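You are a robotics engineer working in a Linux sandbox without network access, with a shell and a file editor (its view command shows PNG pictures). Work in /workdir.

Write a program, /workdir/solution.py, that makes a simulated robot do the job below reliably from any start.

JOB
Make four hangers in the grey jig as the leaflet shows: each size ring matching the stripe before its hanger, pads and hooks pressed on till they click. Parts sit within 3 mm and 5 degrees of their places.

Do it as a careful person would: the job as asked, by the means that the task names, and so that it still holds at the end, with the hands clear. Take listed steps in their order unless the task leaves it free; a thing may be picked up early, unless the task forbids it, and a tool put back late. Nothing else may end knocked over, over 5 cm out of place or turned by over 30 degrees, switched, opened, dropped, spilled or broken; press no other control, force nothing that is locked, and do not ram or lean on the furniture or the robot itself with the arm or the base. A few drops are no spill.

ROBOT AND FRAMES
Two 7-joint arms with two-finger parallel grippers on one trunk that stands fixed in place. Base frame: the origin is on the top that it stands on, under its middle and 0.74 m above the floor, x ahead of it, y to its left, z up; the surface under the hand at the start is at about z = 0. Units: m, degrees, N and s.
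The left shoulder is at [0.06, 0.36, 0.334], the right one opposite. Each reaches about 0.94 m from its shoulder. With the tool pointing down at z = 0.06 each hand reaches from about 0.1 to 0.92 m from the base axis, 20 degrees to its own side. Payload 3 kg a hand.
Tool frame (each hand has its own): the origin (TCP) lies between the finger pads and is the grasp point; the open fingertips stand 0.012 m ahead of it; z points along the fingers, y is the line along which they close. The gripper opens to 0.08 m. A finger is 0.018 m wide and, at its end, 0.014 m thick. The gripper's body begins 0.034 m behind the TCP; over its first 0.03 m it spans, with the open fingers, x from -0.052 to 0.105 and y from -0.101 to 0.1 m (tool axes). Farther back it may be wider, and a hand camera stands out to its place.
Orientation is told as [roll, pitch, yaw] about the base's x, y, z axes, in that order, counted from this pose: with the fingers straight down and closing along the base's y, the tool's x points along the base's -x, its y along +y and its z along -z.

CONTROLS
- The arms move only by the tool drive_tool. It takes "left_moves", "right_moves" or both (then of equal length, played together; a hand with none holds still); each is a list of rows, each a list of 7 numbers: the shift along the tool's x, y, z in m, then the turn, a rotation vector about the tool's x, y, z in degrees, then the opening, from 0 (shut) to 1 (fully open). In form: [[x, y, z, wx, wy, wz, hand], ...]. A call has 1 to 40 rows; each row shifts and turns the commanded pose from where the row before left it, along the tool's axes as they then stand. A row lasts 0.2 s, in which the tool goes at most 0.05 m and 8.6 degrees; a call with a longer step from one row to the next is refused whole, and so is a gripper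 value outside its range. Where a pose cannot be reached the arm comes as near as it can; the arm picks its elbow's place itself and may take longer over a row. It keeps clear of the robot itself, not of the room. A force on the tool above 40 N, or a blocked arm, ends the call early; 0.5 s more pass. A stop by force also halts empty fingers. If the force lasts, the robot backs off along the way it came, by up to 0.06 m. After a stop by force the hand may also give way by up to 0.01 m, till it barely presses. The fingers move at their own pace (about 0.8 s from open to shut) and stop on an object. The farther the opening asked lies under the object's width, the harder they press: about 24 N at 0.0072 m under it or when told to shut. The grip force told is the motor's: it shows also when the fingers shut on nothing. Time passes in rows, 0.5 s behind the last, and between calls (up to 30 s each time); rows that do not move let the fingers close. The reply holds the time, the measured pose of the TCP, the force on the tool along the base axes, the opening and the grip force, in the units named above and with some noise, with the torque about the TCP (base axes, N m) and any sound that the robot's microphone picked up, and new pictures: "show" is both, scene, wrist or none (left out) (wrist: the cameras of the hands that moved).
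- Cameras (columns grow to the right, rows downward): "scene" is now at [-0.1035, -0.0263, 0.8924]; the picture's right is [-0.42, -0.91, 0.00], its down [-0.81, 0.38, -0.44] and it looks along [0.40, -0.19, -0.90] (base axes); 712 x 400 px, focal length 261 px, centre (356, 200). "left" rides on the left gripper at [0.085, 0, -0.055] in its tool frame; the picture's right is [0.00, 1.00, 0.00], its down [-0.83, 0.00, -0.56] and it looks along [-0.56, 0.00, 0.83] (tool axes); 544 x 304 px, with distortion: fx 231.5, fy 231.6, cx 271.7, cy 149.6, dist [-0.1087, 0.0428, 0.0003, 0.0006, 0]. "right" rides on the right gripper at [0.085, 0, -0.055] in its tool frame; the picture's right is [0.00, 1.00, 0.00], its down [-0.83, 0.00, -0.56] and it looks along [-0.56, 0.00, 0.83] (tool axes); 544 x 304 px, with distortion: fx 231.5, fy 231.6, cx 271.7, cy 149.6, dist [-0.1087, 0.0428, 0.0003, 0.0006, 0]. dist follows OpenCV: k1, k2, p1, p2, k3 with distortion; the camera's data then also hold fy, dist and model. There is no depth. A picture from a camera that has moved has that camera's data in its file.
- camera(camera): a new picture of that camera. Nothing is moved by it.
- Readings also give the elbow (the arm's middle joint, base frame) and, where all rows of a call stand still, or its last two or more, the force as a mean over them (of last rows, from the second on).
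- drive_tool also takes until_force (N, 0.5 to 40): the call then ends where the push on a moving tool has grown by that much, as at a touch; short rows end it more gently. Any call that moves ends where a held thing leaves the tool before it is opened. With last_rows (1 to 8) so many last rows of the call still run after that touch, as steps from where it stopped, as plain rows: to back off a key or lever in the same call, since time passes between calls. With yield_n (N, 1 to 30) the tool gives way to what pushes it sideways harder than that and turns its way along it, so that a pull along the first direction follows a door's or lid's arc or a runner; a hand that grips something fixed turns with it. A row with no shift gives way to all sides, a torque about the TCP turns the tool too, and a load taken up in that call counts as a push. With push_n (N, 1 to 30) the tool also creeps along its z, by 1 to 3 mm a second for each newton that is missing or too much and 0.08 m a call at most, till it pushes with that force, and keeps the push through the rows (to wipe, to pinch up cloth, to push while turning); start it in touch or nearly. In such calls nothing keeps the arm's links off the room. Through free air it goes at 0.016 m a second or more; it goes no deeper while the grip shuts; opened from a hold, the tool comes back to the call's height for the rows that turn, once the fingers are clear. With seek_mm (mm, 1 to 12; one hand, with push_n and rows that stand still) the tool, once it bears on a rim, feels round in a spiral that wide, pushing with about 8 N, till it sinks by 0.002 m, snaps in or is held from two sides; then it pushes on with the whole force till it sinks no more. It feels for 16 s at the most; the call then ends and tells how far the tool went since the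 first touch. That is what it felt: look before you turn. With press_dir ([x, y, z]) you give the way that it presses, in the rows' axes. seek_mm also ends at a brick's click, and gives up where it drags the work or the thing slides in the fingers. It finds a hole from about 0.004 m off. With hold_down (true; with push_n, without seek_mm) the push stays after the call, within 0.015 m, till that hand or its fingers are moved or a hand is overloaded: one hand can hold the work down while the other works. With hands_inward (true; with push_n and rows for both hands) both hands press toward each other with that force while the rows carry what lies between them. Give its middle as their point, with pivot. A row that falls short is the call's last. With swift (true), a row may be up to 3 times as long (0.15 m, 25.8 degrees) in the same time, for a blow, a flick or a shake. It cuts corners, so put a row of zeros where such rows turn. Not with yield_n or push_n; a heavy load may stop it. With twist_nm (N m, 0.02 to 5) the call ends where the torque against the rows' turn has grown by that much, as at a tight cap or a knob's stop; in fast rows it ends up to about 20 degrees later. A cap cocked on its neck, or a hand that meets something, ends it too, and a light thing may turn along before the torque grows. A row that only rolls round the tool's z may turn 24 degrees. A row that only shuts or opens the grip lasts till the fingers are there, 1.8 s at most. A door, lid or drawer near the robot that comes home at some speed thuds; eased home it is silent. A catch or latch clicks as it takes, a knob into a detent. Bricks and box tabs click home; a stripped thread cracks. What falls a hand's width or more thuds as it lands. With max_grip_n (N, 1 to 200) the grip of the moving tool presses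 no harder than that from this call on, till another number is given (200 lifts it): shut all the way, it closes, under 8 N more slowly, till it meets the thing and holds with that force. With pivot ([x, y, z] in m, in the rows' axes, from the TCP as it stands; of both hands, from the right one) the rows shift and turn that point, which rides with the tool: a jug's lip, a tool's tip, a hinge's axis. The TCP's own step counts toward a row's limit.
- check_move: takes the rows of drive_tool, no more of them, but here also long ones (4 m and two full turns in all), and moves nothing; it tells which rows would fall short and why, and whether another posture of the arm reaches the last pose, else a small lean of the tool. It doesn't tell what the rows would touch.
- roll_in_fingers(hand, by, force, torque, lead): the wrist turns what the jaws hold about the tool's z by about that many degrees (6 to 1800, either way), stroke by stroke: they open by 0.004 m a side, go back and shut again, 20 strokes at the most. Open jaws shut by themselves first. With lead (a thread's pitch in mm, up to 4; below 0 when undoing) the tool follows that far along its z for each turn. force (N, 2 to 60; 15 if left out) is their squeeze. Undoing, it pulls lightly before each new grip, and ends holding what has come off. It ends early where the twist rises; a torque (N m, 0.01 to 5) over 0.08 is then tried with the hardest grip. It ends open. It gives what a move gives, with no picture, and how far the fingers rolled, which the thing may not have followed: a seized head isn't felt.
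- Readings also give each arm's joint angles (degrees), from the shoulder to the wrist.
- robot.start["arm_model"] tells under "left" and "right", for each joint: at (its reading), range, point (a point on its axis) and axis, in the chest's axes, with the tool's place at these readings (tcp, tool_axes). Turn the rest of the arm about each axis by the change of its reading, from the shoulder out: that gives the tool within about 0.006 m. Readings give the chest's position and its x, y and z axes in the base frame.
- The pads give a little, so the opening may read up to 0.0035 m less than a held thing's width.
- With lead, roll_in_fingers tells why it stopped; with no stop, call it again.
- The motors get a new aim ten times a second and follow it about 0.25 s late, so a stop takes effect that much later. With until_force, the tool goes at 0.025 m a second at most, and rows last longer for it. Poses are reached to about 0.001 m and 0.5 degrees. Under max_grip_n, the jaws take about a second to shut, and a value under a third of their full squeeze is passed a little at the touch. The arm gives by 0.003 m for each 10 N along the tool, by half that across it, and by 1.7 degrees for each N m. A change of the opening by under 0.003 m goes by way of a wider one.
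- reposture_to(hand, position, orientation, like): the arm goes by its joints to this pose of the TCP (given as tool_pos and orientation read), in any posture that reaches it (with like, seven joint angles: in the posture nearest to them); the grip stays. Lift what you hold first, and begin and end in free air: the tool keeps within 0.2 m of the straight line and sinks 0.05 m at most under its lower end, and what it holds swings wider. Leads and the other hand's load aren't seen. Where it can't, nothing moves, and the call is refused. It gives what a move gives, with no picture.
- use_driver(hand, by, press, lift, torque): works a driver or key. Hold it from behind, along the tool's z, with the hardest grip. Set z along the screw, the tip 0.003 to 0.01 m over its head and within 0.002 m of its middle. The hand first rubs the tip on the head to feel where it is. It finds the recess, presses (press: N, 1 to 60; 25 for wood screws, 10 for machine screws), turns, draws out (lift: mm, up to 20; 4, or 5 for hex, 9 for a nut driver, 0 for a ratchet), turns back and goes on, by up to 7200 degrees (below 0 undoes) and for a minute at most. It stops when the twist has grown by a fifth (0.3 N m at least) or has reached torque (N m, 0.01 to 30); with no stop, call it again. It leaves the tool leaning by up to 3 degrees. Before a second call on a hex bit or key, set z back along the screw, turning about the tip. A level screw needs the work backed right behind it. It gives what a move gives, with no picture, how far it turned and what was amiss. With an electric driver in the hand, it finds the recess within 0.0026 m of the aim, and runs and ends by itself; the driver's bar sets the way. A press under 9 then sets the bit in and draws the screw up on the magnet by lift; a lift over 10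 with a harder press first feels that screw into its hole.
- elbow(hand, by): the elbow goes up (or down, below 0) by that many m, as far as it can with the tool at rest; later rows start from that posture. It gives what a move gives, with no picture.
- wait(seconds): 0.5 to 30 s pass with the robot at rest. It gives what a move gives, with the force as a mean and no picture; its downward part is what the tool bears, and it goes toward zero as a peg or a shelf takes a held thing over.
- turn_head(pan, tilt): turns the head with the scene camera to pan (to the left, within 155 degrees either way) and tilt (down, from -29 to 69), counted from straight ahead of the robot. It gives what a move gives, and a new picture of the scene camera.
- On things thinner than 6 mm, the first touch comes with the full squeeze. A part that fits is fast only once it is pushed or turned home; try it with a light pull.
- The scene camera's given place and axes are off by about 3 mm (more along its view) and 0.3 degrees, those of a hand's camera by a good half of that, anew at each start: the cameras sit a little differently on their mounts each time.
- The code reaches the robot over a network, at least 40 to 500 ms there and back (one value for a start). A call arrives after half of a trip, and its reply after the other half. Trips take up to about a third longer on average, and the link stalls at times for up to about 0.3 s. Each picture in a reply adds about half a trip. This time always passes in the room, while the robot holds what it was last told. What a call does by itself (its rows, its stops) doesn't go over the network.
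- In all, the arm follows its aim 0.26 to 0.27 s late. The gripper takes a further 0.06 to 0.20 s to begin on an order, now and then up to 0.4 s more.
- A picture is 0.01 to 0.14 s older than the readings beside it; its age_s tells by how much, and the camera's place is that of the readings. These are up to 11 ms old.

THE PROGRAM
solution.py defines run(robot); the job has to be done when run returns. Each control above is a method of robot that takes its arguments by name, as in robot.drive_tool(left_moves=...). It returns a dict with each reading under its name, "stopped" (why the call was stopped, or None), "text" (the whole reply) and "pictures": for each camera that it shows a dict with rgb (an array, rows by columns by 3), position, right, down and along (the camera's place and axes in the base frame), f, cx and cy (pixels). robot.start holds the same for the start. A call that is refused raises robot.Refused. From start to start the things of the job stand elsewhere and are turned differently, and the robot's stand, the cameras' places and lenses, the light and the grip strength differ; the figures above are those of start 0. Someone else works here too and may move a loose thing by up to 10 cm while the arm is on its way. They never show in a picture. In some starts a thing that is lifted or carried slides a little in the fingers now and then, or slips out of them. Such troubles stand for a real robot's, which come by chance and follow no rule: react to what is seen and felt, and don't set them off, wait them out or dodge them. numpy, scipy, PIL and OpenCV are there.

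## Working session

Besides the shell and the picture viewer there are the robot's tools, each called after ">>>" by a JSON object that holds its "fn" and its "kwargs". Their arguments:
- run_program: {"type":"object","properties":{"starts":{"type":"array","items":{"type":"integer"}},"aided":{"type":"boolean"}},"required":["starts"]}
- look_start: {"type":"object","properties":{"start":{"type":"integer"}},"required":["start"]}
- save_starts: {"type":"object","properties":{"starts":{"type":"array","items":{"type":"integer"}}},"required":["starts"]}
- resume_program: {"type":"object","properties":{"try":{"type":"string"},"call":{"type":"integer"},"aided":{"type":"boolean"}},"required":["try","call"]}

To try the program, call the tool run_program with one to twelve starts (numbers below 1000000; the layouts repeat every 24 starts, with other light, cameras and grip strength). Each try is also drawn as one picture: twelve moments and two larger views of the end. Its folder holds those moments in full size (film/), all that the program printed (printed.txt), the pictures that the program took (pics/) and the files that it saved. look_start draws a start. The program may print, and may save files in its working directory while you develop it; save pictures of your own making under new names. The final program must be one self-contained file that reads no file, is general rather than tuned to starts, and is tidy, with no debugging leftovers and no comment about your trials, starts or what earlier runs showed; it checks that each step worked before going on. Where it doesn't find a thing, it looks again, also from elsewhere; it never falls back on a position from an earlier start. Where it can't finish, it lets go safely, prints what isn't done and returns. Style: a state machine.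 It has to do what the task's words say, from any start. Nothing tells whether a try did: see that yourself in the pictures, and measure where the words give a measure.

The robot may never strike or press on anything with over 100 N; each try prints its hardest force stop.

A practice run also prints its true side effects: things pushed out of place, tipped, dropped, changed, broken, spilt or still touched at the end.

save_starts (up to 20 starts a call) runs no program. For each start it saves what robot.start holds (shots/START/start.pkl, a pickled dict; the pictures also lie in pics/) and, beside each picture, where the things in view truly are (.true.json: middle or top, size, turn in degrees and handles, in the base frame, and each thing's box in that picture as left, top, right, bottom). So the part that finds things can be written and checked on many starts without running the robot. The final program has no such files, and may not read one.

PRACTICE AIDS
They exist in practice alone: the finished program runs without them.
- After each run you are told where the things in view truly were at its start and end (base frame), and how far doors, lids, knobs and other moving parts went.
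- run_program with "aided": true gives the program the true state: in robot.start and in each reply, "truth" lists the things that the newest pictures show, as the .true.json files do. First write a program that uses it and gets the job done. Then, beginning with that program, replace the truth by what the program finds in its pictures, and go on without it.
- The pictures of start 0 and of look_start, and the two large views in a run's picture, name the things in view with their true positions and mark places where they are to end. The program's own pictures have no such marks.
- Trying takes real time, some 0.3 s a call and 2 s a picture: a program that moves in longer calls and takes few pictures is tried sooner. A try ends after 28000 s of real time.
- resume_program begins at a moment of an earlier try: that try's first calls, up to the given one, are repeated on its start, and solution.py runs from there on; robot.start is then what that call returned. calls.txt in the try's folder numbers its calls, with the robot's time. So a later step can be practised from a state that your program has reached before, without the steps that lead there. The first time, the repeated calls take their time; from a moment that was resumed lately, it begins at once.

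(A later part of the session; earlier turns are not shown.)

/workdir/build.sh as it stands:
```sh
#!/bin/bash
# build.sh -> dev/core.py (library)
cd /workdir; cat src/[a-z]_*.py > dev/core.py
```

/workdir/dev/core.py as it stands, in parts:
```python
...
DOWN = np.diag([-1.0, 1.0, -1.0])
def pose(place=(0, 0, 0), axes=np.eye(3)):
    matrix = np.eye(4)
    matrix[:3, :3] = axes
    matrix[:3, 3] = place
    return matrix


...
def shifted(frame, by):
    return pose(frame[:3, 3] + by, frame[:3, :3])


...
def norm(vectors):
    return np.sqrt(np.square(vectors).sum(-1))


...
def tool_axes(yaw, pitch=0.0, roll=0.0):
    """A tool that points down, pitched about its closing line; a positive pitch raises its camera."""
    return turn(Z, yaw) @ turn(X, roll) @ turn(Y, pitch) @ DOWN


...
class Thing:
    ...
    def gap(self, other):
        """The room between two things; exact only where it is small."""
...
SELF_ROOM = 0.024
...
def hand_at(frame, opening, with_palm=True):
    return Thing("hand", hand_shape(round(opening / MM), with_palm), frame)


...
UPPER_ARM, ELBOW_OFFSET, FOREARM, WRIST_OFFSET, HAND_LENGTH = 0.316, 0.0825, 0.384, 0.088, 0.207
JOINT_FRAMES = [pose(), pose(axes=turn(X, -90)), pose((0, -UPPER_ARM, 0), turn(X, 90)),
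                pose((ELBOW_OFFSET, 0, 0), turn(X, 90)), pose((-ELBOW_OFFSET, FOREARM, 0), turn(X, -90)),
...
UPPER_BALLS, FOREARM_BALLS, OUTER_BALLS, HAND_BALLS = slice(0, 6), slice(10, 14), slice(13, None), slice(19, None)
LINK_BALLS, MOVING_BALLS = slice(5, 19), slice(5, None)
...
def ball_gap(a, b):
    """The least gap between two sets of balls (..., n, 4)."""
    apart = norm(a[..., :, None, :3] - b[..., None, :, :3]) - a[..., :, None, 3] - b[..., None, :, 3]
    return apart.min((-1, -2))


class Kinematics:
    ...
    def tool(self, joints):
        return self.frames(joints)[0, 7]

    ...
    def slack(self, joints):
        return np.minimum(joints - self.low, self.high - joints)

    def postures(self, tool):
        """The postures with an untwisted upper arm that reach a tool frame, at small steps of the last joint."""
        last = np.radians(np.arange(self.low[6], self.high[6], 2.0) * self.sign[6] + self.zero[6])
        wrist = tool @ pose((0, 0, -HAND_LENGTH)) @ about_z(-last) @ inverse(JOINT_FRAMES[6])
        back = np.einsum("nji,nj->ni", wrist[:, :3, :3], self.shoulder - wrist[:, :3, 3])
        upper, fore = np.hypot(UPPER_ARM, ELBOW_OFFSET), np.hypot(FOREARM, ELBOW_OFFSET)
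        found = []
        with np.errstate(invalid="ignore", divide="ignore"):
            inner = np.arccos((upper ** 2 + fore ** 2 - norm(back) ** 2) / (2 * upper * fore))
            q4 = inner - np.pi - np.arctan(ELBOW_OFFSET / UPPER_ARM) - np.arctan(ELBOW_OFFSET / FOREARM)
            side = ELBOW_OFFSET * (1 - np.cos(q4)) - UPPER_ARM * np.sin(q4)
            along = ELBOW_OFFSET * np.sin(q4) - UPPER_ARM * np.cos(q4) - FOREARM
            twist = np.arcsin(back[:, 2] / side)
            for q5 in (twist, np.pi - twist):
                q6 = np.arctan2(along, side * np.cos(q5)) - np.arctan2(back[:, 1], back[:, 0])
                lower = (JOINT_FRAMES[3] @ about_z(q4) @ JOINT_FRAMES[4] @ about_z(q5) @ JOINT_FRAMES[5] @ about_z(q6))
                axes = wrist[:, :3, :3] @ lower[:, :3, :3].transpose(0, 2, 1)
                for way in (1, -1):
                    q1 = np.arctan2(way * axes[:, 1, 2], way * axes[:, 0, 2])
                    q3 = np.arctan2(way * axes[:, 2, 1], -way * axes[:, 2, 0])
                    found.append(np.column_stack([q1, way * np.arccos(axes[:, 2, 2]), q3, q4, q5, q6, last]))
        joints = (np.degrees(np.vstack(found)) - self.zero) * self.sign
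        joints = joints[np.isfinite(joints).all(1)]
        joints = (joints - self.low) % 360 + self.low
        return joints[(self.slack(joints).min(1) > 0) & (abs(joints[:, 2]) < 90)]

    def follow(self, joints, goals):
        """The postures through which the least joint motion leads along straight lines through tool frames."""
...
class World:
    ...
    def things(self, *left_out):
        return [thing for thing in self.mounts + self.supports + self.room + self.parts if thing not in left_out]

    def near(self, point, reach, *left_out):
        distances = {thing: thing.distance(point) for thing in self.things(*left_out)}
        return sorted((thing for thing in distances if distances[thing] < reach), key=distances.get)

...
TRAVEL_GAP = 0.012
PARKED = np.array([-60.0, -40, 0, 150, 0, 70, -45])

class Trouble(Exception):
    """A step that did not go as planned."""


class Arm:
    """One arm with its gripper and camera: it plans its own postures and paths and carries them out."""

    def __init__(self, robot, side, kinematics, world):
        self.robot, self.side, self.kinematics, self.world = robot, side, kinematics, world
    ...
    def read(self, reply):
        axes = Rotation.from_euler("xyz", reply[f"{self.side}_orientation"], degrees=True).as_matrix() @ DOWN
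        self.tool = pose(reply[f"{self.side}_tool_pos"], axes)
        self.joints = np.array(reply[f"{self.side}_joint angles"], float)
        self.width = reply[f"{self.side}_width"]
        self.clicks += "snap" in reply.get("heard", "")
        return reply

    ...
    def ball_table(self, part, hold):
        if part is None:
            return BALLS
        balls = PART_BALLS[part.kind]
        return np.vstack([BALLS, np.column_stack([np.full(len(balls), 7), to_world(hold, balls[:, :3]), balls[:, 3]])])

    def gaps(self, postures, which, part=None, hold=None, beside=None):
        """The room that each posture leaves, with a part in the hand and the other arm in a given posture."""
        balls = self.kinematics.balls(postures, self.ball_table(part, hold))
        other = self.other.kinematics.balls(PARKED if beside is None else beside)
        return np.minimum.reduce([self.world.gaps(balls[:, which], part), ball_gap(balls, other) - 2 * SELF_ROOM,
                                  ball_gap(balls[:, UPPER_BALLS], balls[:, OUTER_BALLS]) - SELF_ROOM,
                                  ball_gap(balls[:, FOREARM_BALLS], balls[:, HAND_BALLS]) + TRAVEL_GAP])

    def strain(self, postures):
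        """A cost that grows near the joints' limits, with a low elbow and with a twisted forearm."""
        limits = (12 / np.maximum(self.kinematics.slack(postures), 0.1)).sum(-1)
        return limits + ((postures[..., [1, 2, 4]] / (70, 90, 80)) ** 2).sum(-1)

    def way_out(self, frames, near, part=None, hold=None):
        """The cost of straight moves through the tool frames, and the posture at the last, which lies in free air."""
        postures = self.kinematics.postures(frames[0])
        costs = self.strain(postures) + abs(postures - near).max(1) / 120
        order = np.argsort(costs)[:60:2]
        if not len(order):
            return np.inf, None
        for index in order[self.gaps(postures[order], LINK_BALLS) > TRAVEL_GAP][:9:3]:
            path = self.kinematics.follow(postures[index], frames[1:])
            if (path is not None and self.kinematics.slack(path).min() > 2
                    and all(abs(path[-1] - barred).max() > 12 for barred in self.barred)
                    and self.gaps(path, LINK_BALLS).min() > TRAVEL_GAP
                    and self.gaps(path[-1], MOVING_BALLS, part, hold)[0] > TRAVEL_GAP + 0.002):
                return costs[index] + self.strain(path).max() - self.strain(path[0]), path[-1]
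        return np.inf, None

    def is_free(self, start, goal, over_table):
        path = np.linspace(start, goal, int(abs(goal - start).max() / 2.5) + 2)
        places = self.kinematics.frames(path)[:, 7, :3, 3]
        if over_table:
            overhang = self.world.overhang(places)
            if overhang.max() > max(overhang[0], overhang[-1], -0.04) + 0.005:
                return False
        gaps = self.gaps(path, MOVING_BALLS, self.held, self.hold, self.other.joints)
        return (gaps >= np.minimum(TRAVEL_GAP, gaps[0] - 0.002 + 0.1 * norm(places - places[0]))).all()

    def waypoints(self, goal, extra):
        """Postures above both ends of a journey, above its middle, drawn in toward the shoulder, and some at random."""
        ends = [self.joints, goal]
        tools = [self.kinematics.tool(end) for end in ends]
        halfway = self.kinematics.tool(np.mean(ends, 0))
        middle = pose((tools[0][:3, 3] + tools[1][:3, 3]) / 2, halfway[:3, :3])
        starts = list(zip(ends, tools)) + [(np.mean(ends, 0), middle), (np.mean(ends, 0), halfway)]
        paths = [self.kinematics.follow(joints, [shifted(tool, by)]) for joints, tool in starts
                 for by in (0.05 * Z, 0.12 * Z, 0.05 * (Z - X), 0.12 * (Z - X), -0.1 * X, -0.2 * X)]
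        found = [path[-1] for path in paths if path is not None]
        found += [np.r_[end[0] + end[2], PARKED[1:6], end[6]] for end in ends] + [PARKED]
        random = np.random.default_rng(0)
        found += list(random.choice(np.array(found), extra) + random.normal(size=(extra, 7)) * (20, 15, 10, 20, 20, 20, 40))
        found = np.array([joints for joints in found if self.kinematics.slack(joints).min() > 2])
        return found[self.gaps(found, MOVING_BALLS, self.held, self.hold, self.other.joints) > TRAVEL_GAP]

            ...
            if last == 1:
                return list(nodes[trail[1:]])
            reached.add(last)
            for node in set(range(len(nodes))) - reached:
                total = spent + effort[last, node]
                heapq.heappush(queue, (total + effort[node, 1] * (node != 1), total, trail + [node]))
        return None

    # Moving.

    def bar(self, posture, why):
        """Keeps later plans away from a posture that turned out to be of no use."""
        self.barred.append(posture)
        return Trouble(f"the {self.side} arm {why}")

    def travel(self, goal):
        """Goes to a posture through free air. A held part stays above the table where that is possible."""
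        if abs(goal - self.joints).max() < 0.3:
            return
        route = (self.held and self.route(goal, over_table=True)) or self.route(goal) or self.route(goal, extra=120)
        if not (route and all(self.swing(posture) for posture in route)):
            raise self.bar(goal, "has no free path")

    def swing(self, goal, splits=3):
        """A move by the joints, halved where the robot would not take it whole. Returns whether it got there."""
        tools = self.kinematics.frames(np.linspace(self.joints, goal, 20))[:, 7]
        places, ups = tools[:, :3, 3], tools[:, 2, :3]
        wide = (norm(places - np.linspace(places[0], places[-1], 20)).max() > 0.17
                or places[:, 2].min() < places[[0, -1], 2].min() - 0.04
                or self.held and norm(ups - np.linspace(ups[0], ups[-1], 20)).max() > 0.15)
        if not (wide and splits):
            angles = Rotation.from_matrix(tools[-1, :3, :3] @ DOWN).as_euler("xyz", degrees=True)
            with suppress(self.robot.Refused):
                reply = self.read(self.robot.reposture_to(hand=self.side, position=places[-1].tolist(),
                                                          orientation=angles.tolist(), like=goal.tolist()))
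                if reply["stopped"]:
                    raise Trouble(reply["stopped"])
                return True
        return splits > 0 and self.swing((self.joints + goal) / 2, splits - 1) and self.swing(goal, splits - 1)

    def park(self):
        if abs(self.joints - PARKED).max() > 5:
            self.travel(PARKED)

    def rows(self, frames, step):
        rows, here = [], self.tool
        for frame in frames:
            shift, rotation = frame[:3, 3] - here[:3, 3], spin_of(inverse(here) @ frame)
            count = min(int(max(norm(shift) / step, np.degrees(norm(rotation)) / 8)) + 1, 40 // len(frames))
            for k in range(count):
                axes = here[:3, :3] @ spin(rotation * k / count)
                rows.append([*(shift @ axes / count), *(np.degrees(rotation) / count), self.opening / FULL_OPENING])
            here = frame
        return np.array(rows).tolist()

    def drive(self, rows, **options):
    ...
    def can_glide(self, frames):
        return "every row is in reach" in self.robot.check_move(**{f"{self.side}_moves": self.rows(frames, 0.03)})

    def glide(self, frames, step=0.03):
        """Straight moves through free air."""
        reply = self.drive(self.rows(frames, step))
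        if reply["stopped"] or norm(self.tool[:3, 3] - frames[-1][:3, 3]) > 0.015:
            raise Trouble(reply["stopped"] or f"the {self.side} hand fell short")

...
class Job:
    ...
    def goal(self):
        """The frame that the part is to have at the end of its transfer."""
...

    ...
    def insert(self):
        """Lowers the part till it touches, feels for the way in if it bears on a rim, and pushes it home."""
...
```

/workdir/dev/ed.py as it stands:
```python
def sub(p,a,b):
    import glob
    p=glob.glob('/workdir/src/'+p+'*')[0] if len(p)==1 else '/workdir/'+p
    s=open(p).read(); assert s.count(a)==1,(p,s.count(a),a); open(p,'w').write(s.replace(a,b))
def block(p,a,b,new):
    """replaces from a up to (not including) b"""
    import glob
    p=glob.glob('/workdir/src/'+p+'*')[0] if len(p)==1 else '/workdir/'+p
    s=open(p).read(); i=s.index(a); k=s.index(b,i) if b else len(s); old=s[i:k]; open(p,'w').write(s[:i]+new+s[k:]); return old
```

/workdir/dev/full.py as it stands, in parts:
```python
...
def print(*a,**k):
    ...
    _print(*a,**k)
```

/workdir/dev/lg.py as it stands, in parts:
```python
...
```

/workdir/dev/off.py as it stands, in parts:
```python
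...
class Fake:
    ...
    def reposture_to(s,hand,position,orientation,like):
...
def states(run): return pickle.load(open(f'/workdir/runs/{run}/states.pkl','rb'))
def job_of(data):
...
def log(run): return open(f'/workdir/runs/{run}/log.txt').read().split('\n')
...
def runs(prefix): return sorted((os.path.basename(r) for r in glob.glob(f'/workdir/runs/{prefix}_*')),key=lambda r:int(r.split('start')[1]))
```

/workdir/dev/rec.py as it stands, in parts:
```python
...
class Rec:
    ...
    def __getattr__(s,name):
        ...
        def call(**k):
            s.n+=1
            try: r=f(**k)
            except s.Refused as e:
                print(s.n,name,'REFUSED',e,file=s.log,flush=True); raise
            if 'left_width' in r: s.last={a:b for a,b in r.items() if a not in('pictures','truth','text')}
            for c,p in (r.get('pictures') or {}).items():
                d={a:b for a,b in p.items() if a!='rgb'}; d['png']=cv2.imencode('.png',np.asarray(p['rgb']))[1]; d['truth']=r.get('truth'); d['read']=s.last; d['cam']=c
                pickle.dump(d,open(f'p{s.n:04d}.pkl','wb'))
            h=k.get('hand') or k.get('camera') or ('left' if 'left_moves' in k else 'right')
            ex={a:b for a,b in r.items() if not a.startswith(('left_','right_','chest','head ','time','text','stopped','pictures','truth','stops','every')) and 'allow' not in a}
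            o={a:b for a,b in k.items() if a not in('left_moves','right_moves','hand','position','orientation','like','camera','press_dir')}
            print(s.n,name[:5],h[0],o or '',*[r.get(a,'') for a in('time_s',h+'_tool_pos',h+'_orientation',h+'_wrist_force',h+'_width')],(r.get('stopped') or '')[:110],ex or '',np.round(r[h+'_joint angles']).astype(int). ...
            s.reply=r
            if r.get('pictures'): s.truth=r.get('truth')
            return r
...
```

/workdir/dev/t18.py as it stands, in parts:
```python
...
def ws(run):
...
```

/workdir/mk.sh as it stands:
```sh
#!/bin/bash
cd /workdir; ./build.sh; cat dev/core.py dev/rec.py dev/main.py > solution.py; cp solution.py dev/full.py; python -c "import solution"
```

View /workdir/start0/pics/000_scene.png

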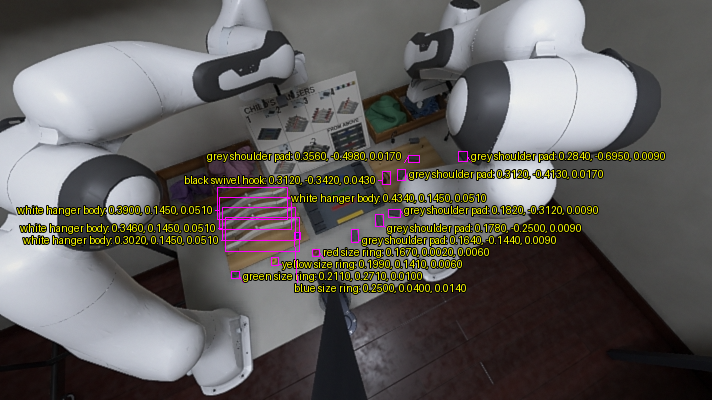

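```bash
cd /workdir && ls runs | tr '\n' ' '; ls runs/022_start2 | grep -v pkl; cat dev/mock.py; cat dev/data.py | head -45; grep -h REFUSED runs/022_*/log.txt | cut -d' ' -f2- | cut -c1-400 | sort | uniq -c | sort -rn | head
```

```text
002_start1 004_start0 005_start5 006_start5 007_start5 008_start5 009_start0 009_start1 009_start15 009_start8 010_start0 010_start8 011_start0 012_start8 013_start0 013_start1 013_start15 013_start16 013_start19 013_start21 013_start22 013_start3 013_start4 013_start5 013_start6 013_start9 014_start0 014_start1 014_start3 015_start5 015_start9 016_start3 017_start3 018_start3 019_start27 019_start3 020_start3 021_start3 022_start10 022_start12 022_start16 022_start19 022_start2 022_start21 022_start22 022_start23 022_start5 022_start6 023_start3 calls.txt
film
film.png
log.txt
pics
printed.txt
solution.py
from core import *
import pickle,time
np.set_printoptions(precision=3,suppress=True,linewidth=170)
JY=[-.16,.14,-.16,-.16,-.16,.04,-.06,.14,-.06,.04,-.06,.04,.04,.14,.04,.14,-.06,.14,.14,-.16,.14,.14,.04,-.06]
class Mock:
    class Refused(Exception): pass
    def __init__(s,n):
        s.start=pickle.load(open(f'/workdir/shots/{n%24}/start.pkl','rb')); s.K={h:Kinematics(h,s.start) for h in('left','right')}
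        s.q={h:np.array(s.start[h+'_joint angles']) for h in s.K}; s.w={h:.08 for h in s.K}; s.t=0; s.n=0
    def reply(s):
        r={'stopped':None}; s.n+=1
        for h in s.K:
            T=s.K[h].tool(s.q[h]); r.update({h+'_tool_pos':T[:3,3],h+'_orientation':Rotation.from_matrix(T[:3,:3]@DOWN).as_euler('xyz',degrees=True),h+'_joint angles':s.q[h],h+'_width':s.w[h],h+'_wrist_force':[0,0,0]})
        return r
    def reposture_to(s,hand,position,orientation,like):
        s.t+=1.2+abs(s.q[hand]-like).max()/42; s.q[hand]=np.array(like); return s.reply()
def setup(n):
    robot=Mock(n); world=World([k.shoulder for k in robot.K.values()]); arms=[Arm(robot,h,robot.K[h],world) for h in robot.K]
    arms[0].other,arms[1].other=arms[::-1]; world.set_jig(pose((.334,JY[n%24],0)))
    return robot,world,arms
from core import *
import pickle,glob,time,os
np.set_printoptions(precision=3,suppress=True,linewidth=170)
SH=[(.06,.36,.334),(.06,-.36,.334)]
def load_view(f,lenses):
    d=pickle.load(open(f,'rb')); d['rgb']=cv2.imdecode(d['png'],1); c=d['cam']
    v=View(d,lenses.setdefault(c,Lens())); v.d=d; v.side=c; v.n=int(f[-8:-4])
    if c!='scene':
        v.tool=v.told@inverse(CAMERA_MOUNT); v.blockers.append(hand_at(v.tool,d['read'][c+'_width'],False))
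    return v
def load(run):
    lenses={}; return {int(f[-8:-4]):load_view(f,lenses) for f in sorted(glob.glob(f'/workdir/runs/{run}/p0*.pkl'))}
def kind_of(t): return next((k for k in SHAPES if t['name'].endswith(k)),None)
def crop(v,p,things=(),size=.11,px=240,text='',screens=()):
    c=v.project(np.array(p,float)); r=size/2*v.focus[0]/max(to_local(v.frame,p)[2],.03); s=px/(2*r)
    im=cv2.warpAffine(v.rgb[:,:,::-1],np.array([[s,0,px/2-s*c[0]],[0,s,px/2-s*c[1]]]),(px,px),flags=cv2.INTER_CUBIC)
    im=(255*(np.clip(im,0,255)/max(np.percentile(im,99),1)).clip(0,1)**.75).astype(np.uint8).copy()
    for t in things:
        e=visible_edges(v,t,[k for k in screens if k is not t])
        for q,o in zip((e.pixels-c)*s+px/2,e.outer):
            if 0<=q[0]<px-1 and 0<=q[1]<px-1: im[int(q[1]+.5),int(q[0]+.5)]=(0,255,0) if o else (255,0,255)
    cv2.putText(im,text,(2,11),0,.38,(0,255,255)); return im
def sheet(ims,cols,out='/workdir/v/a.png'):
    ims=list(ims)
    while len(ims)%cols: ims.append(ims[0]*0)
    cv2.imwrite(out,np.vstack([np.hstack(ims[i:i+cols]) for i in range(0,len(ims),cols)]))
def scene(run):
    tags,frame,L,B=pickle.load(open(f'/workdir/runs/{run}/prep.pkl','rb')); lenses=dict(left=L[0],right=L[1])
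    V={n:load_view(f'/workdir/runs/{run}/p{n:04d}.pkl',lenses) for n in tags}
    w=World(SH); w.set_jig(frame); w.boards=[Thing(k,RACK if k=='rack' else BOARD,f,.001) for k,f in B]
    survey=[V[n] for n,t in tags.items() if t in('calib','survey')]
    close={}
    for n,t in tags.items():
        if isinstance(t,tuple): close.setdefault(t,[]).append(V[n])
    return w,survey,close
def truths(views):
    T={}
    for v in views:
        for t in v.d['truth']:
            if kind_of(t) and not any(norm(np.subtract(t['centre'],k))<.004 for k in T): T[tuple(t['centre'])]=t
    return list(T.values())
RUNS=[os.path.basename(os.path.dirname(r)) for r in sorted(glob.glob('/workdir/runs/*/prep.pkl'))]
    212 reposture_to REFUSED it found no way there; nothing moved
```

```bash
cd /workdir/dev && export OMP_NUM_THREADS=1 OPENBLAS_NUM_THREADS=1 && cat > p1.py <<'EOF'
from off import *
# how far is the actual posture from the asked one at the end of a travel?
D=[]
for run in runs('022'):
    L=log(run); S=states(run)
    byn={int(l.split()[0]):l for l in L if l and l[0].isdigit()}
    for k,(n,name,d) in enumerate(S):
        if name not in('pick','carry'): continue
        j=job_of(d); q=(j.picking if name=='pick' else j.placing).posture; T=j.arm.kinematics.tool(q)
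        for m in range(n+1,n+25):
            l=byn.get(m,'')
            if ' repos '+j.arm.side[0] in l:
                a=np.array(eval(l[l.rindex('['):]),float)
                if norm(j.arm.kinematics.tool(a)[:3,3]-T[:3,3])<.02: D.append((abs(a-q).max(),run[4:],m,q.round().astype(int),a.astype(int))); break
D.sort(key=lambda x:-x[0]); print(len(D),np.percentile([d[0] for d in D],[50,75,90,95,99]))
for d in D[:14]: print(round(d[0]),*d[1:])
EOF
python p1.py; python lg.py 022_start2 55 260 '#' | cut -c1-170
```

```text
487 [  1.917   3.471   7.196  17.698 128.691]
212 start21 241 [  70   12  -67  161 -161  -28  -26] [-61 -47  85 170  51  75 -35]
175 start22 410 [67 47  2 83 -2 50 71] [  60   48   11   82  -10   51 -104]
170 start16 909 [65 52  6 65 -7 75 -9] [  42   39   26  104  -25   18 -179]
153 start22 351 [  1   9   4 151  40  64  18] [   9    8   14  149    0   60 -135]
129 start16 334 [-50  14  -2 143  31  69  15] [ -73    4   23  155   36   54 -114]
129 start5 62 [-125   59   97  171  -67   52  -51] [  4 -16   2 164  -8  48 -17]
123 start10 112 [-99  40 116 171 -60  56 -17] [ 24 -18   2 166   0  49  -4]
78 start23 446 [ 36   0 -70 159 149   3  27] [-42   0   7 159 149   3  26]
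66 start22 118 [-56  14  99 161 -20  14 -28] [-67  11 105 159 -86   7  32]
62 start12 117 [-56  14  99 161 -20  14 -28] [-67  12 103 160 -82   7  26]
47 start22 734 [  -7    1   29  149   14   64 -168] [  -3    3   21  150   20   64 -121]
45 start22 639 [  57   49   19   77    9   65 -116] [ 31  69  63  75 -36  72 -94]
41 start10 522 [-45  11 -31 150  15  71   0] [-86   4  -6 159  36  63  12]
35 start22 564 [ 10  -1 -41 164  -2  16  10] [-25   0  -6 164   0  16   9]
61# TROUBLE carry the body slipped out of the fingers body[0.345 0.146 0.051] yaw-90 tilt0 c0.49 TRUE d[ 0.7 -0.6 0. ] yaw-90 tilt0
70# TROUBLE inspect no body is to be seen where it was body[0.345 0.145 0.051] yaw-90 tilt0 c0.49 TRUE d[23.9 0.1 -5. ] yaw-90 tilt38
74# inspect > plan body[0.301 0.145 0.051] yaw-90 tilt0 c0.36 TRUE d[ 0.7 -0.3 0. ] yaw-90 tilt0
74# plan > pick body[0.301 0.145 0.051] yaw-90 tilt0 c0.36 left w12 open28 roughFalse lean[0,0] -> body of hanger 1 [ 0.419 -0.159 0.012]
96# release > choose body[ 0.419 -0.159 0.055] yaw-90 tilt0 c0.36 TRUE d[ 0.1 -0.9 -0. ] yaw-90 tilt0
100# inspect > plan body[0.434 0.145 0.051] yaw-90 tilt0 c0.48 TRUE d[ 0.1 -0.5 0. ] yaw-90 tilt0
100# plan > pick body[0.434 0.145 0.051] yaw-90 tilt0 c0.48 left w12 open28 roughFalse lean[0,0] -> body of hanger 2 [ 0.363 -0.159 0.012]
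104# TROUBLE pick the left hand met something body[0.434 0.145 0.051] yaw-90 tilt0 c0.48 TRUE d[ 0.1 -0.5 0. ] yaw-90 tilt0
109# inspect > plan body[0.434 0.146 0.051] yaw-90 tilt0 c0.47 TRUE d[ 0.2 -0.6 0. ] yaw-90 tilt0
109# plan > pick body[0.434 0.146 0.051] yaw-90 tilt0 c0.47 left w8 open24 roughFalse lean[0,0] -> body of hanger 2 [ 0.363 -0.159 0.012]
128# release > choose body[ 0.363 -0.159 0.055] yaw-90 tilt0 c0.47 TRUE d[ 0.1 0.2 -0. ] yaw-90 tilt0
134# inspect > plan body[0.397 0.146 0.054] yaw-90 tilt11 c0.40 TRUE d[ 1. -0.7 -3.3] yaw-90 tilt11
134# plan > pick body[0.397 0.146 0.054] yaw-90 tilt11 c0.40 left w8 open24 roughFalse lean[12,1] -> body of hanger 3 [ 0.307 -0.159 0.012]
147# TROUBLE carry the left hand met something body[0.402 0.146 0.13 ] yaw-90 tilt11 c0.40 TRUE d[ 0.9 -1. -3.3] yaw-89 tilt11
159# release > choose body[0.401 0.146 0.051] yaw-90 tilt0 c0.40 TRUE d[ 17.4 -2.1 -23. ] yaw-92 tilt85
167# TROUBLE inspect no body is to be seen where it was body[0.369 0.145 0.05 ] yaw90 tilt38 c0.43 TRUE d[ 49. -1.4 -21.6] yaw-92 tilt85
206# search > choose body[0.369 0.145 0.05 ] yaw90 tilt38 c0.43 missing []
214# inspect > plan body[0.417 0.145 0.032] yaw88 tilt85 c0.51 TRUE d[ 1.2 -0.4 -2.4] yaw-92 tilt85
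214# plan > pick body[0.417 0.145 0.032] yaw88 tilt85 c0.51 right w8 open24 roughFalse lean[9,0] -> STAGE [ 0.01 -0.659 0.006]
239# release > choose body[ 0.041 -0.69 0.006] yaw45 tilt90 c0.51 TRUE d[-0.7 -0.2 0. ] yaw-135 tilt90
245# inspect > plan body[ 0.039 -0.689 0.006] yaw45 tilt90 c0.66 TRUE d[ 0.6 -0.7 -0. ] yaw-135 tilt90
245# plan > pick body[ 0.039 -0.689 0.006] yaw45 tilt90 c0.66 right w8 open24 roughFalse lean[52,38] -> STAGE [ 0.04 -0.689 -0. ]
```

```bash
cd /workdir/dev && export OMP_NUM_THREADS=1 OPENBLAS_NUM_THREADS=1 && cp -r ../src ../src_022 && cat > x.py <<'EOF'
from ed import *
block('m','    def gaps(self, postures','    def waypoints','''    def gaps(self, postures, which, part=None, hold=None, beside=None):
        """The room that each posture leaves, with a part in the hand and the other arm in a given posture."""
        balls = self.kinematics.balls(postures, self.ball_table(part, hold))
        other = self.other.kinematics.balls(PARKED if beside is None else beside)
        return np.minimum.reduce([self.world.gaps(balls[:, which], part), ball_gap(balls, other) - 2 * SELF_ROOM,
                                  ball_gap(balls[:, UPPER_BALLS], balls[:, OUTER_BALLS]) - 2 * SELF_ROOM,
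                                  ball_gap(balls[:, FOREARM_BALLS], balls[:, HAND_BALLS]) + TRAVEL_GAP])

    def strain(self, postures):
        """A cost that grows near the joints' limits, with a low elbow, a twisted arm and a wrist bent backward."""
        limits = (12 / np.maximum(self.kinematics.slack(postures), 0.1)).sum(-1)
        bent_back = np.maximum(-postures[..., 5], 0) / 8
        return limits + bent_back + ((postures[..., [1, 2, 4]] / (70, 55, 80)) ** (2, 4, 2)).sum(-1)

    def is_easy(self, path):
        """Whether the postures of a straight move keep away from the joints' limits and the links from all things."""
        return path is not None and self.kinematics.slack(path).min() > 2 and self.gaps(path, LINK_BALLS).min() > TRAVEL_GAP

    def way_out(self, frames, near, part=None, hold=None):
        """The cost of straight moves through the tool frames, and the posture at the last, which lies in free air."""
        postures = self.kinematics.postures(frames[0])
        costs = self.strain(postures) + abs(postures - near).max(1) / 120
        order = np.argsort(costs)[:60:2]
        if not len(order):
            return np.inf, None
        for index in order[self.gaps(postures[order], LINK_BALLS) > TRAVEL_GAP][:9:3]:
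            path = self.kinematics.follow(postures[index], frames[1:])
            if (self.is_easy(path) and abs(path[:, 2]).max() < MOST_TWIST
                    and all(abs(path[-1] - barred).max() > 12 for barred in self.barred)
                    and self.gaps(path[-1], MOVING_BALLS, part, hold)[0] > TRAVEL_GAP + 0.002):
                return costs[index] + self.strain(path).max() - self.strain(path[0]), path[-1]
        return np.inf, None

    def is_clear(self, path, over_table=False):
        """Whether a path leaves room to travel. It may begin with less, and may have to keep the hand above the table."""
        places = self.kinematics.frames(path)[:, 7, :3, 3]
        if over_table:
            overhang = self.world.overhang(places)
            if overhang.max() > max(overhang[0], overhang[-1], -0.04) + 0.005:
                return False
        gaps = self.gaps(path, MOVING_BALLS, self.held, self.hold, self.other.joints)
        return (gaps >= np.minimum(TRAVEL_GAP, gaps[0] - 0.002 + 0.1 * norm(places - places[0]))).all()

''')
block('m','        found = np.array([joints for joints in found','    # Moving.','''        found = np.array([joints for joints in found if self.strain(joints) < 9])
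        return found[self.gaps(found, MOVING_BALLS, self.held, self.hold, self.other.joints) > TRAVEL_GAP]

    def route(self, goal, over_table=False, extra=0):
        if self.is_clear(sweep(self.joints, goal), over_table):
            return [goal]
        nodes = np.vstack([self.joints, goal, self.waypoints(goal, extra)])
        effort = 50 + abs(nodes[:, None] - nodes).max(2) + 0.2 * abs(nodes[:, None] - nodes).sum(2)
        queue, reached = [(0, 0, [0])], set()
        while queue:
            _, spent, trail = heapq.heappop(queue)
            last = trail[-1]
            if last in reached or len(trail) > 1 and not self.is_clear(sweep(*nodes[trail[-2:]]), over_table):
                continue
            if last == 1:
                return list(nodes[trail[1:]])
            reached.add(last)
            for node in set(range(len(nodes))) - reached:
                total = spent + effort[last, node]
                heapq.heappush(queue, (total + effort[node, 1] * (node != 1), total, trail + [node]))
        return None

''')
block('m','    def travel(self, goal)','    def park','''    def travel(self, goal):
        """Goes to a posture through free air. A held part stays above the table where that is possible.

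        A leg that the robot does not take is halved. As a leg may end in another posture than was asked for,
        each is checked from where the arm really is.
        """
        legs = [goal] * (abs(goal - self.joints).max() > 0.3).item()
        for count in range(40):
            if not legs:
                return
            if count == 0 or not self.is_clear(sweep(self.joints, legs[0])):
                legs = (self.held and self.route(goal, over_table=True)) or self.route(goal) or self.route(goal, extra=120)
            if not legs:
                break
            short = abs(legs[0] - self.joints).max() < 25
            if (short or self.is_direct(legs[0])) and self.swing(legs[0]) or short and self.slide(legs[0]):
                legs.pop(0)
            elif short:
                break
            else:
                legs.insert(0, (self.joints + legs[0]) / 2)
        raise self.bar(goal, "has no free path")

    def is_direct(self, goal):
        """Whether a move by the joints keeps the tool near the straight line, and does not tip a held part about."""
        tools = self.kinematics.frames(np.linspace(self.joints, goal, 20))[:, 7]
        places, ups = tools[:, :3, 3], tools[:, 2, :3]
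        return (norm(places - np.linspace(places[0], places[-1], 20)).max() < 0.17
                and places[:, 2].min() > places[[0, -1], 2].min() - 0.04
                and not (self.held and norm(ups - np.linspace(ups[0], ups[-1], 20)).max() > 0.15))

    def swing(self, goal):
        """A move by the joints. Returns whether the robot took it."""
        tool = self.kinematics.tool(goal)
        angles = Rotation.from_matrix(tool[:3, :3] @ DOWN).as_euler("xyz", degrees=True)
        try:
            reply = self.read(self.robot.reposture_to(hand=self.side, position=tool[:3, 3].tolist(),
                                                      orientation=angles.tolist(), like=goal.tolist()))
        except self.robot.Refused:
            return False
        if reply["stopped"]:
            raise Trouble(reply["stopped"])
        return True

    def slide(self, goal):
        """A straight move in place of a short one by the joints. Returns whether it could be made."""
        frames = [self.kinematics.tool(goal)]
        path = self.kinematics.follow(self.joints, frames)
        possible = path is not None and self.is_clear(path) and self.can_glide(frames)
        if possible:
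            self.glide(frames)
        return possible

''')
sub('m','''class Trouble(Exception):
    """A step that did not go as planned."""
''','''class Trouble(Exception):
    """A step that did not go as planned."""


def sweep(start, goal):
    """The postures of a move by the joints, at small steps."""
    return np.linspace(start, goal, int(abs(goal - start).max() / 2.5) + 2)
''')
sub('d','''JOINT_FRAMES = [pose(), pose(axes''','''MOST_TWIST = 78
JOINT_FRAMES = [pose(), pose(axes''')
sub('d','(abs(joints[:, 2]) < 90)','(abs(joints[:, 2]) < MOST_TWIST)')
sub('dev/rec.py',"np.round(r[h+'_joint angles']).astype(int).tolist() if name=='reposture_to' else ''","(f\"off{abs(np.subtract(k['like'],r[h+'_joint angles'])).max():.0f} \"+str(np.round(r[h+'_joint angles']).astype(int).tolist())) if name=='reposture_to' else ''")
sub('dev/rec.py',"print(s.n,name,'REFUSED',e,","print(s.n,name,'REFUSED',e,k.get('hand'),np.round(k.get('like',[])).astype(int).tolist(),")
EOF
python x.py && cd .. && ./mk.sh && cd dev && time python t17.py 2>&1 | cut -c1-900
```

```text
8: NONE pad[ 0.36 -0.58]t0 17s | pad[ 0.47 -0.53]t0 r w27+8R 12/12 stage0 6s | ring[0.26 0.42]t0 l w22+8 24/24  5s | hook[ 0.37 -0.55]t76 r w16+8 35/41 stage0 10s | hook[ 0.47 -0.3 ]t0 r w36+8R 0/0 stage0 7s
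0: pad[ 0.18 -0.31]t0 l w44+8R 24/24 stage0 8s | pad[ 0.43 -0.55]t0 r w40+8 12/12 stage0 2s | pad[ 0.16 -0.44]t0 r w21+8 44/44  0s | pad[ 0.18 -0.25]t0 l w42+8R 24/24 stage0 10s | pad[ 0.16 -0.14]t0 l w21+8 0/0 stage0 2s | ring[0.21 0.27]t27 r w22+8 16/37  2s | hook[ 0.48 -0.47]t0 r w34+8R 0/0 stage0 7s
1: body[0.3  0.45]t0 l w12+8 35/35  2s | pad[ 0.45 -0.04]t90 r w40+8 0/36 stage54 2s | pad[ 0.38 -0.09]t54 r w40+8 31/23 stage0 2s | pad[ 0.13 -0.21]t0 l w40+8 12/12 stage0 2s | pad[ 0.17 -0.05]t0 l w21+8 24/24 stage0 2s | ring[0.21 0.43]t26 l w22+8 13/38  3s | ring[0.11 0.51]t0 l w22+8 35/35  3s | hook[ 0.15 -0.25]t0 l w16+19 35/35  3s
15: body[0.29 0.45]t0 l w12+8 31/31  1s | pad[ 0.45 -0.23]t33 r w40+8 1/33 stage0 1s | pad[ 0.46 -0.31]t21 r w47+8R 0/0 stage21 2s | pad[0.17 0.04]t0 r w40+8 0/0 stage0 2s | ring[0.24 0.32]t0 l w22+8 12/12  3s | ring[0.22 0.38]t0 r w22+8 31/31  6s | hook[ 0.18 -0.2 ]t96 l w16+8 24/33 stage87 1s | hook[ 0.34 -0.21]t96 r w16+8 52/36 stage8 2s
16: pad[ 0.3  -0.53]t90 r w40+8 35/36 stage19 1s | pad[ 0.16 -0.11]t0 l w40+8 0/0 stage0 4s | pad[ 0.4  -0.28]t3 r w40+8 3/0 stage0 3s | ring[0.19 0.35]t0 r w22+8 31/31  1s | hook[ 0.14 -0.54]t96 r w16+8 52/36 stage8 1s | hook[ 0.18 -0.44]t96 r w16+8 35/50 stage81 1s | hook[ 0.3  -0.57]t96 r w16+8 52/36 stage8 1s | hook[ 0.19 -0.34]t0 l w16+8 44/44  4s
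19: pad[ 0.18 -0.37]t0 r w34+8R 52/52 stage0 9s | pad[ 0.17 -0.47]t0 r w40+8 12/12 stage0 5s | pad[ 0.1  -0.54]t0 r w40+8 31/31 stage0 1s | pad[ 0.18 -0.17]t3 l w44+8R 24/22 stage0 11s | hook[ 0.44 -0.6 ]t87 r w16+8 35/50 stage2 1s | hook[ 0.16 -0.25]t0 l w32+8R 24/24 stage0 13s
21: body[0.3  0.44]t0 l w12+8 35/35  1s | pad[ 0.46 -0.05]t22 r w47+8R 0/33 stage19 3s | pad[ 0.41 -0.15]t0 r w40+8 12/12 stage0 3s | NONE pad[ 0.19 -0.34]t0 9s | ring[0.48 0.52]t35 l w22+8 24/36 stage23 25s | NONE ring[0.17 0.38]t0 5s | hook[ 0.27 -0.36]t0 l w5+8 35/35  1s
22: body[0.3  0.34]t0 r w12+8 31/31  2s | pad[ 0.2  -0.23]t90 l w40+8 44/33 stage13 1s | pad[ 0.06 -0.24]t0 l w21+8 52/52  0s | pad[ 0.46 -0.2 ]t0 r w38+8R 12/12 stage0 5s | ring[0.49 0.4 ]t91 l w24+8R 31/50 stage14 12s | ring[0.26 0.51]t0 l w22+8 12/12  4s | hook[ 0.18 -0.33]t96 l w16+8 24/33 stage87 1s | hook[ 0.34 -0.23]t96 r w16+8 52/36 stage8 2s | hook[ 0.17 -0.3 ]t0 l w5+8 35/35  0s | hook[ 0.48 -0.29]t0 l w16+8 24/24 stage0 5s
3: pad[ 0.17 -0.49]t4 r w40+8 35/31 stage0 3s | pad[ 0.45 -0.44]t16 r w41+8R 0/16 stage0 2s | pad[ 0.14 -0.21]t3 l w40+5 12/9 stage0 1s | hook[ 0.28 -0.64]t96 r w16+8 52/36 stage8 1s | hook[ 0.48 -0.58]t0 r w39+8R 0/0 stage0 4s
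4: pad[ 0.2  -0.44]t90 r w43+8R 35/50 stage78 8s | pad[ 0.02 -0.65]t78 r w40+5 45/34 stage0 3s | pad[ 0.45 -0.57]t31 r w40+8 0/31 stage0 1s | right arm has no free path right [ 34.   2. -18. 161.   2.  17. -76.] [-60. -40.   0. 150.   0.  70. -45.] [  69.    8.  -42.  161. -155.  -26.    3.] | pad[ 0.18 -0.24]t0 r w43+8R 12/12 stage0 12s | hook[ 0.18 -0.49]t0 r w5+8 35/35  1s
5: body[0.3  0.34]t0 r w12+4 31/31  2s | pad[ 0.2  -0.26]t23 r w40+8 52/50 stage25 6s | pad[ 0.18 -0.44]t0 r w41+8R 35/35 stage0 16s | ring[0.49 0.35]t91 l w22+8R 24/50 stage17 15s | ring[0.24 0.24]t0 r w22+8 12/12  5s | ring[0.18 0.39]t0 l w22+8R 52/50 stage2 12s | hook[ 0.18 -0.4 ]t96 l w39+8R 31/33 stage97 2s | hook[ 0.34 -0.31]t96 r w16+8 52/36 stage8 1s
6: pad[ 0.21 -0.25]t22 l w40+8 12/34 stage0 3s | pad[ 0.17 -0.34]t0 l w45+8R 31/33 stage2 7s | pad[ 0.06 -0.5 ]t0 r w40+8 44/44 stage0 5s | ring[0.23 0.4 ]t0 l w22+8 44/44  1s | ring[0.16 0.39]t0 l w22+8R 57/50 stage7 3s | hook[ 0.47 -0.4 ]t53 r w16+8 11/53  1s | hook[ 0.19 -0.4 ]t0 r w16+8 44/44 stage0 5s
9: body[0.3  0.34]t0 r w12+4 31/31  2s | pad[0.16 0.03]t0 r w41+8R 0/0 stage0 5s | pad[ 0.42 -0.14]t0 r w40+8 12/12 stage0 3s | pad[ 0.47 -0.22]t0 l w45+2R 24/24 stage0 3s | ring[0.21 0.23]t36 r w22+8 14/48  3s | ring[0.21 0.31]t32 l w22+8 13/44  2s | hook[ 0.48 -0.35]t0 r w36+8R 12/12 stage0 6s
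real	6m10.436s
user	11m53.932s
sys	0m3.484s
```

```bash
cd /workdir && ./build.sh && cat dev/core.py dev/rec.py dev/e10.py > solution.py
```

```text
(no output)
```

>>> {"fn": "run_program", "kwargs": {"starts": [3], "aided": true}}

```text
start 3: the program crashed; ended at 123 s after 55 calls; force stops 0; side effects: none; picture: runs/024_start3/film.png
truly, at the start (base frame, m): white hanger body middle [0.302, 0.145, 0.051], turned -90.0 degrees; yellow size ring middle [0.468, 0.157, 0.014], turned -86.0 degrees; white hanger body middle [0.346, 0.145, 0.051], turned -90.0 degrees; red size ring middle [0.194, 0.067, 0.006], turned -67.0 degrees; white hanger body middle [0.39, 0.145, 0.051], turned -90.0 degrees; green size ring middle [0.182, -0.123, 0.006], turned 152.0 degrees; white hanger body middle [0.434, 0.145, 0.051], turned -90.0 degrees; blue size ring middle [0.144, 0.146, 0.006], turned -22.0 degrees; grey shoulder pad middle [0.303, -0.534, 0.017], turned -179.0 degrees; grey shoulder pad middle [0.143, -0.21, 0.009], turned 139.0 degrees; black swivel hook middle [0.277, -0.645, 0.006], turned 160.0 degrees; grey shoulder pad middle [0.332, -0.374, 0.017], turned 63.0 degrees; black swivel hook middle [0.484, -0.575, 0.035], turned 89.0 degrees; grey shoulder pad middle [0.447, -0.439, 0.015], turned 130.0 degrees; black swivel hook middle [0.33, -0.487, 0.043], turned 92.0 degrees; black swivel hook middle [0.434, -0.569, 0.043], turned 44.0 degrees
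truly, at the end (base frame, m): white hanger body middle [0.302, 0.145, 0.051], turned -90.0 degrees; white hanger body middle [0.346, 0.145, 0.051], turned -90.0 degrees; red size ring middle [0.194, 0.067, 0.006], turned -67.0 degrees; white hanger body middle [0.39, 0.145, 0.051], turned -90.0 degrees; green size ring middle [0.182, -0.123, 0.006], turned 152.0 degrees; white hanger body middle [0.434, 0.145, 0.051], turned -90.0 degrees; blue size ring middle [0.144, 0.146, 0.006], turned -22.0 degrees; grey shoulder pad middle [0.303, -0.534, 0.017], turned -179.0 degrees; grey shoulder pad middle [0.143, -0.21, 0.009], turned 139.0 degrees; black swivel hook middle [0.277, -0.645, 0.006], turned 160.0 degrees; grey shoulder pad middle [0.332, -0.374, 0.017], turned 63.0 degrees; grey shoulder pad middle [0.137, -0.585, 0.009], turned -158.0 degrees; black swivel hook middle [0.484, -0.575, 0.035], turned 89.0 degrees; grey shoulder pad middle [0.447, -0.439, 0.015], turned 130.0 degrees; grey shoulder pad middle [0.165, -0.49, 0.009], turned 4.0 degrees; black swivel hook middle [0.33, -0.487, 0.043], turned 92.0 degrees
Traceback (most recent call last):
  File "solution.py", line 1979, in run
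    low=-hand_at(pose(axes=tool_axes(0,pitch)),.03).bottom/MM; r=goto(spot,pitch,0,low+3,.03)
                                                                 ~~~~^^^^^^^^^^^^^^^^^^^^^^^^
  File "solution.py", line 1973, in goto
    c,a,q,T,f=best; a.other.park(); a.travel(q); a.set_fingers(op); a.feel([shifted(T,.004*Z)],3); a.look(); a.feel([T],2,.001); return a,T,f
                                    ~~~~~~~~^^^
  File "solution.py", line 1248, in travel
    raise self.bar(goal, "has no free path")
<run_path>.Trouble: the left arm has no free path
```

```bash
cd /workdir/dev && export OMP_NUM_THREADS=1 OPENBLAS_NUM_THREADS=1 && tail -22 ../runs/024_start3/log.txt | cut -c1-200
```

```text
34 drive l  61.7 [0.1305, 0.2512, 0.5039] [-33.3, -3.7, -17.0] [0.1, 0.3, 0.7] 0.0799   
35 repos l  63.7 [0.2237, 0.4281, 0.5001] [-17.8, -5.5, 6.7] [0.4, 0.0, 1.0] 0.0799   off1 [-34, -66, -5, 144, 14, 107, -27]
36 repos l  65.7 [0.2291, 0.6522, 0.3688] [0.0, 0.1, 14.9] [0.3, -0.7, -0.1] 0.0799   off1 [-61, -40, 1, 150, 0, 70, -46]
37 repos r  68.8 [0.3372, -0.1542, 0.1536] [-0.2, 15.0, 69.8] [0.3, 0.6, -0.5] 0.0801   off1 [12, -10, 29, 157, -4, 44, -27]
38 camer r        {'taken': ''} 
39 repos r  71.8 [0.347, -0.1511, 0.1542] [-0.2, 14.9, 150.2] [-0.5, -0.3, -0.1] 0.0801   off2 [53, -14, -17, 165, -41, 27, -78]
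40 camer r        {'taken': ''} 
41 repos r  75.3 [0.3328, -0.1511, 0.1539] [0.0, 15.0, 30.0] [0.3, -0.3, -0.3] 0.0801   off1 [24, -8, 13, 156, 5, 47, 3]
42 camer r        {'taken': ''} 
43 repos r  77.8 [0.2821, -0.2146, 0.1955] [0.0, 44.7, 30.2] [-0.2, 0.6, 1.4] 0.0801   off7 [22, -6, 10, 148, 2, 83, 0]
44 camer r        {'taken': ''} 
45 repos r  80.1 [0.4685, -0.2228, 0.2063] [-0.2, 34.2, 29.9] [-0.5, 0.3, -0.5] 0.0801   off0 [23, 10, -2, 123, -5, 80, -7]
46 camer r        {'taken': ''} 
47 repos r  82.1 [0.4783, -0.4237, 0.2069] [0.2, 33.7, 29.8] [0.2, 0.1, -0.6] 0.0801   off1 [10, 6, -12, 130, -16, 75, -23]
48 camer r        {'taken': ''} 
49 repos r  84.3 [0.4887, -0.6225, 0.2063] [0.2, 33.8, 30.0] [-0.6, 0.8, 0.5] 0.0801   off1 [-2, 14, -21, 120, -23, 69, -41]
50 camer r        {'taken': ''} 
51 repos r  87.0 [0.3031, -0.615, 0.1953] [0.1, 44.9, 30.1] [0.9, 0.8, 0.9] 0.0801   off1 [-35, -6, 6, 150, -40, 69, -33]
52 camer r        {'taken': ''} 
53 repos r  89.3 [0.2925, -0.4146, 0.1949] [0.0, 44.9, 30.0] [0.3, -0.7, -0.2] 0.0801   off0 [-10, -15, 12, 158, -17, 78, -19]
54 camer r        {'taken': ''} 
55 repos r  122.4 [0.2285, -0.6524, 0.3686] [0.0, 0.0, -15.2] [0.0, 0.0, 0.4] 0.0801   off1 [-61, -40, 0, 150, 0, 70, -45]
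```

```bash
cd /workdir/dev && export OMP_NUM_THREADS=1 OPENBLAS_NUM_THREADS=1 && cat > p2.py <<'EOF'
from t18 import *
w,arms,sv,cl=ws('013_start3'); P=np.array((.33,.36,0)); best=(np.inf,)
for a in arms:
    for yaw in range(0,360,15):
        T=pose(P+.015*Z,tool_axes(yaw,0))
        if min(hand_at(shifted(T,-k*X),.03).gap(t) for t in w.near(P,.25,w.table)+w.keep_outs for k in(0,.03))<.004: continue
        c,q=a.way_out([T,shifted(T,.1*Z)],a.joints)
        if q is not None: print(a.side,yaw,round(c,1),q.round(),a.gaps(q,MOVING_BALLS),[None if r is None else len(r) for r in (a.route(q),a.route(q,extra=120))],len(a.waypoints(q,0)),len(a.waypoints(q,120)))
EOF
python p2.py
```

```text
left 195 14.0 [-58.  15.  66. 150. 150. -27.  51.] [0.018] [None, None] 8 36
left 210 14.3 [-58.  15.  67. 150. 149. -27.  66.] [0.019] [None, None] 8 36
```

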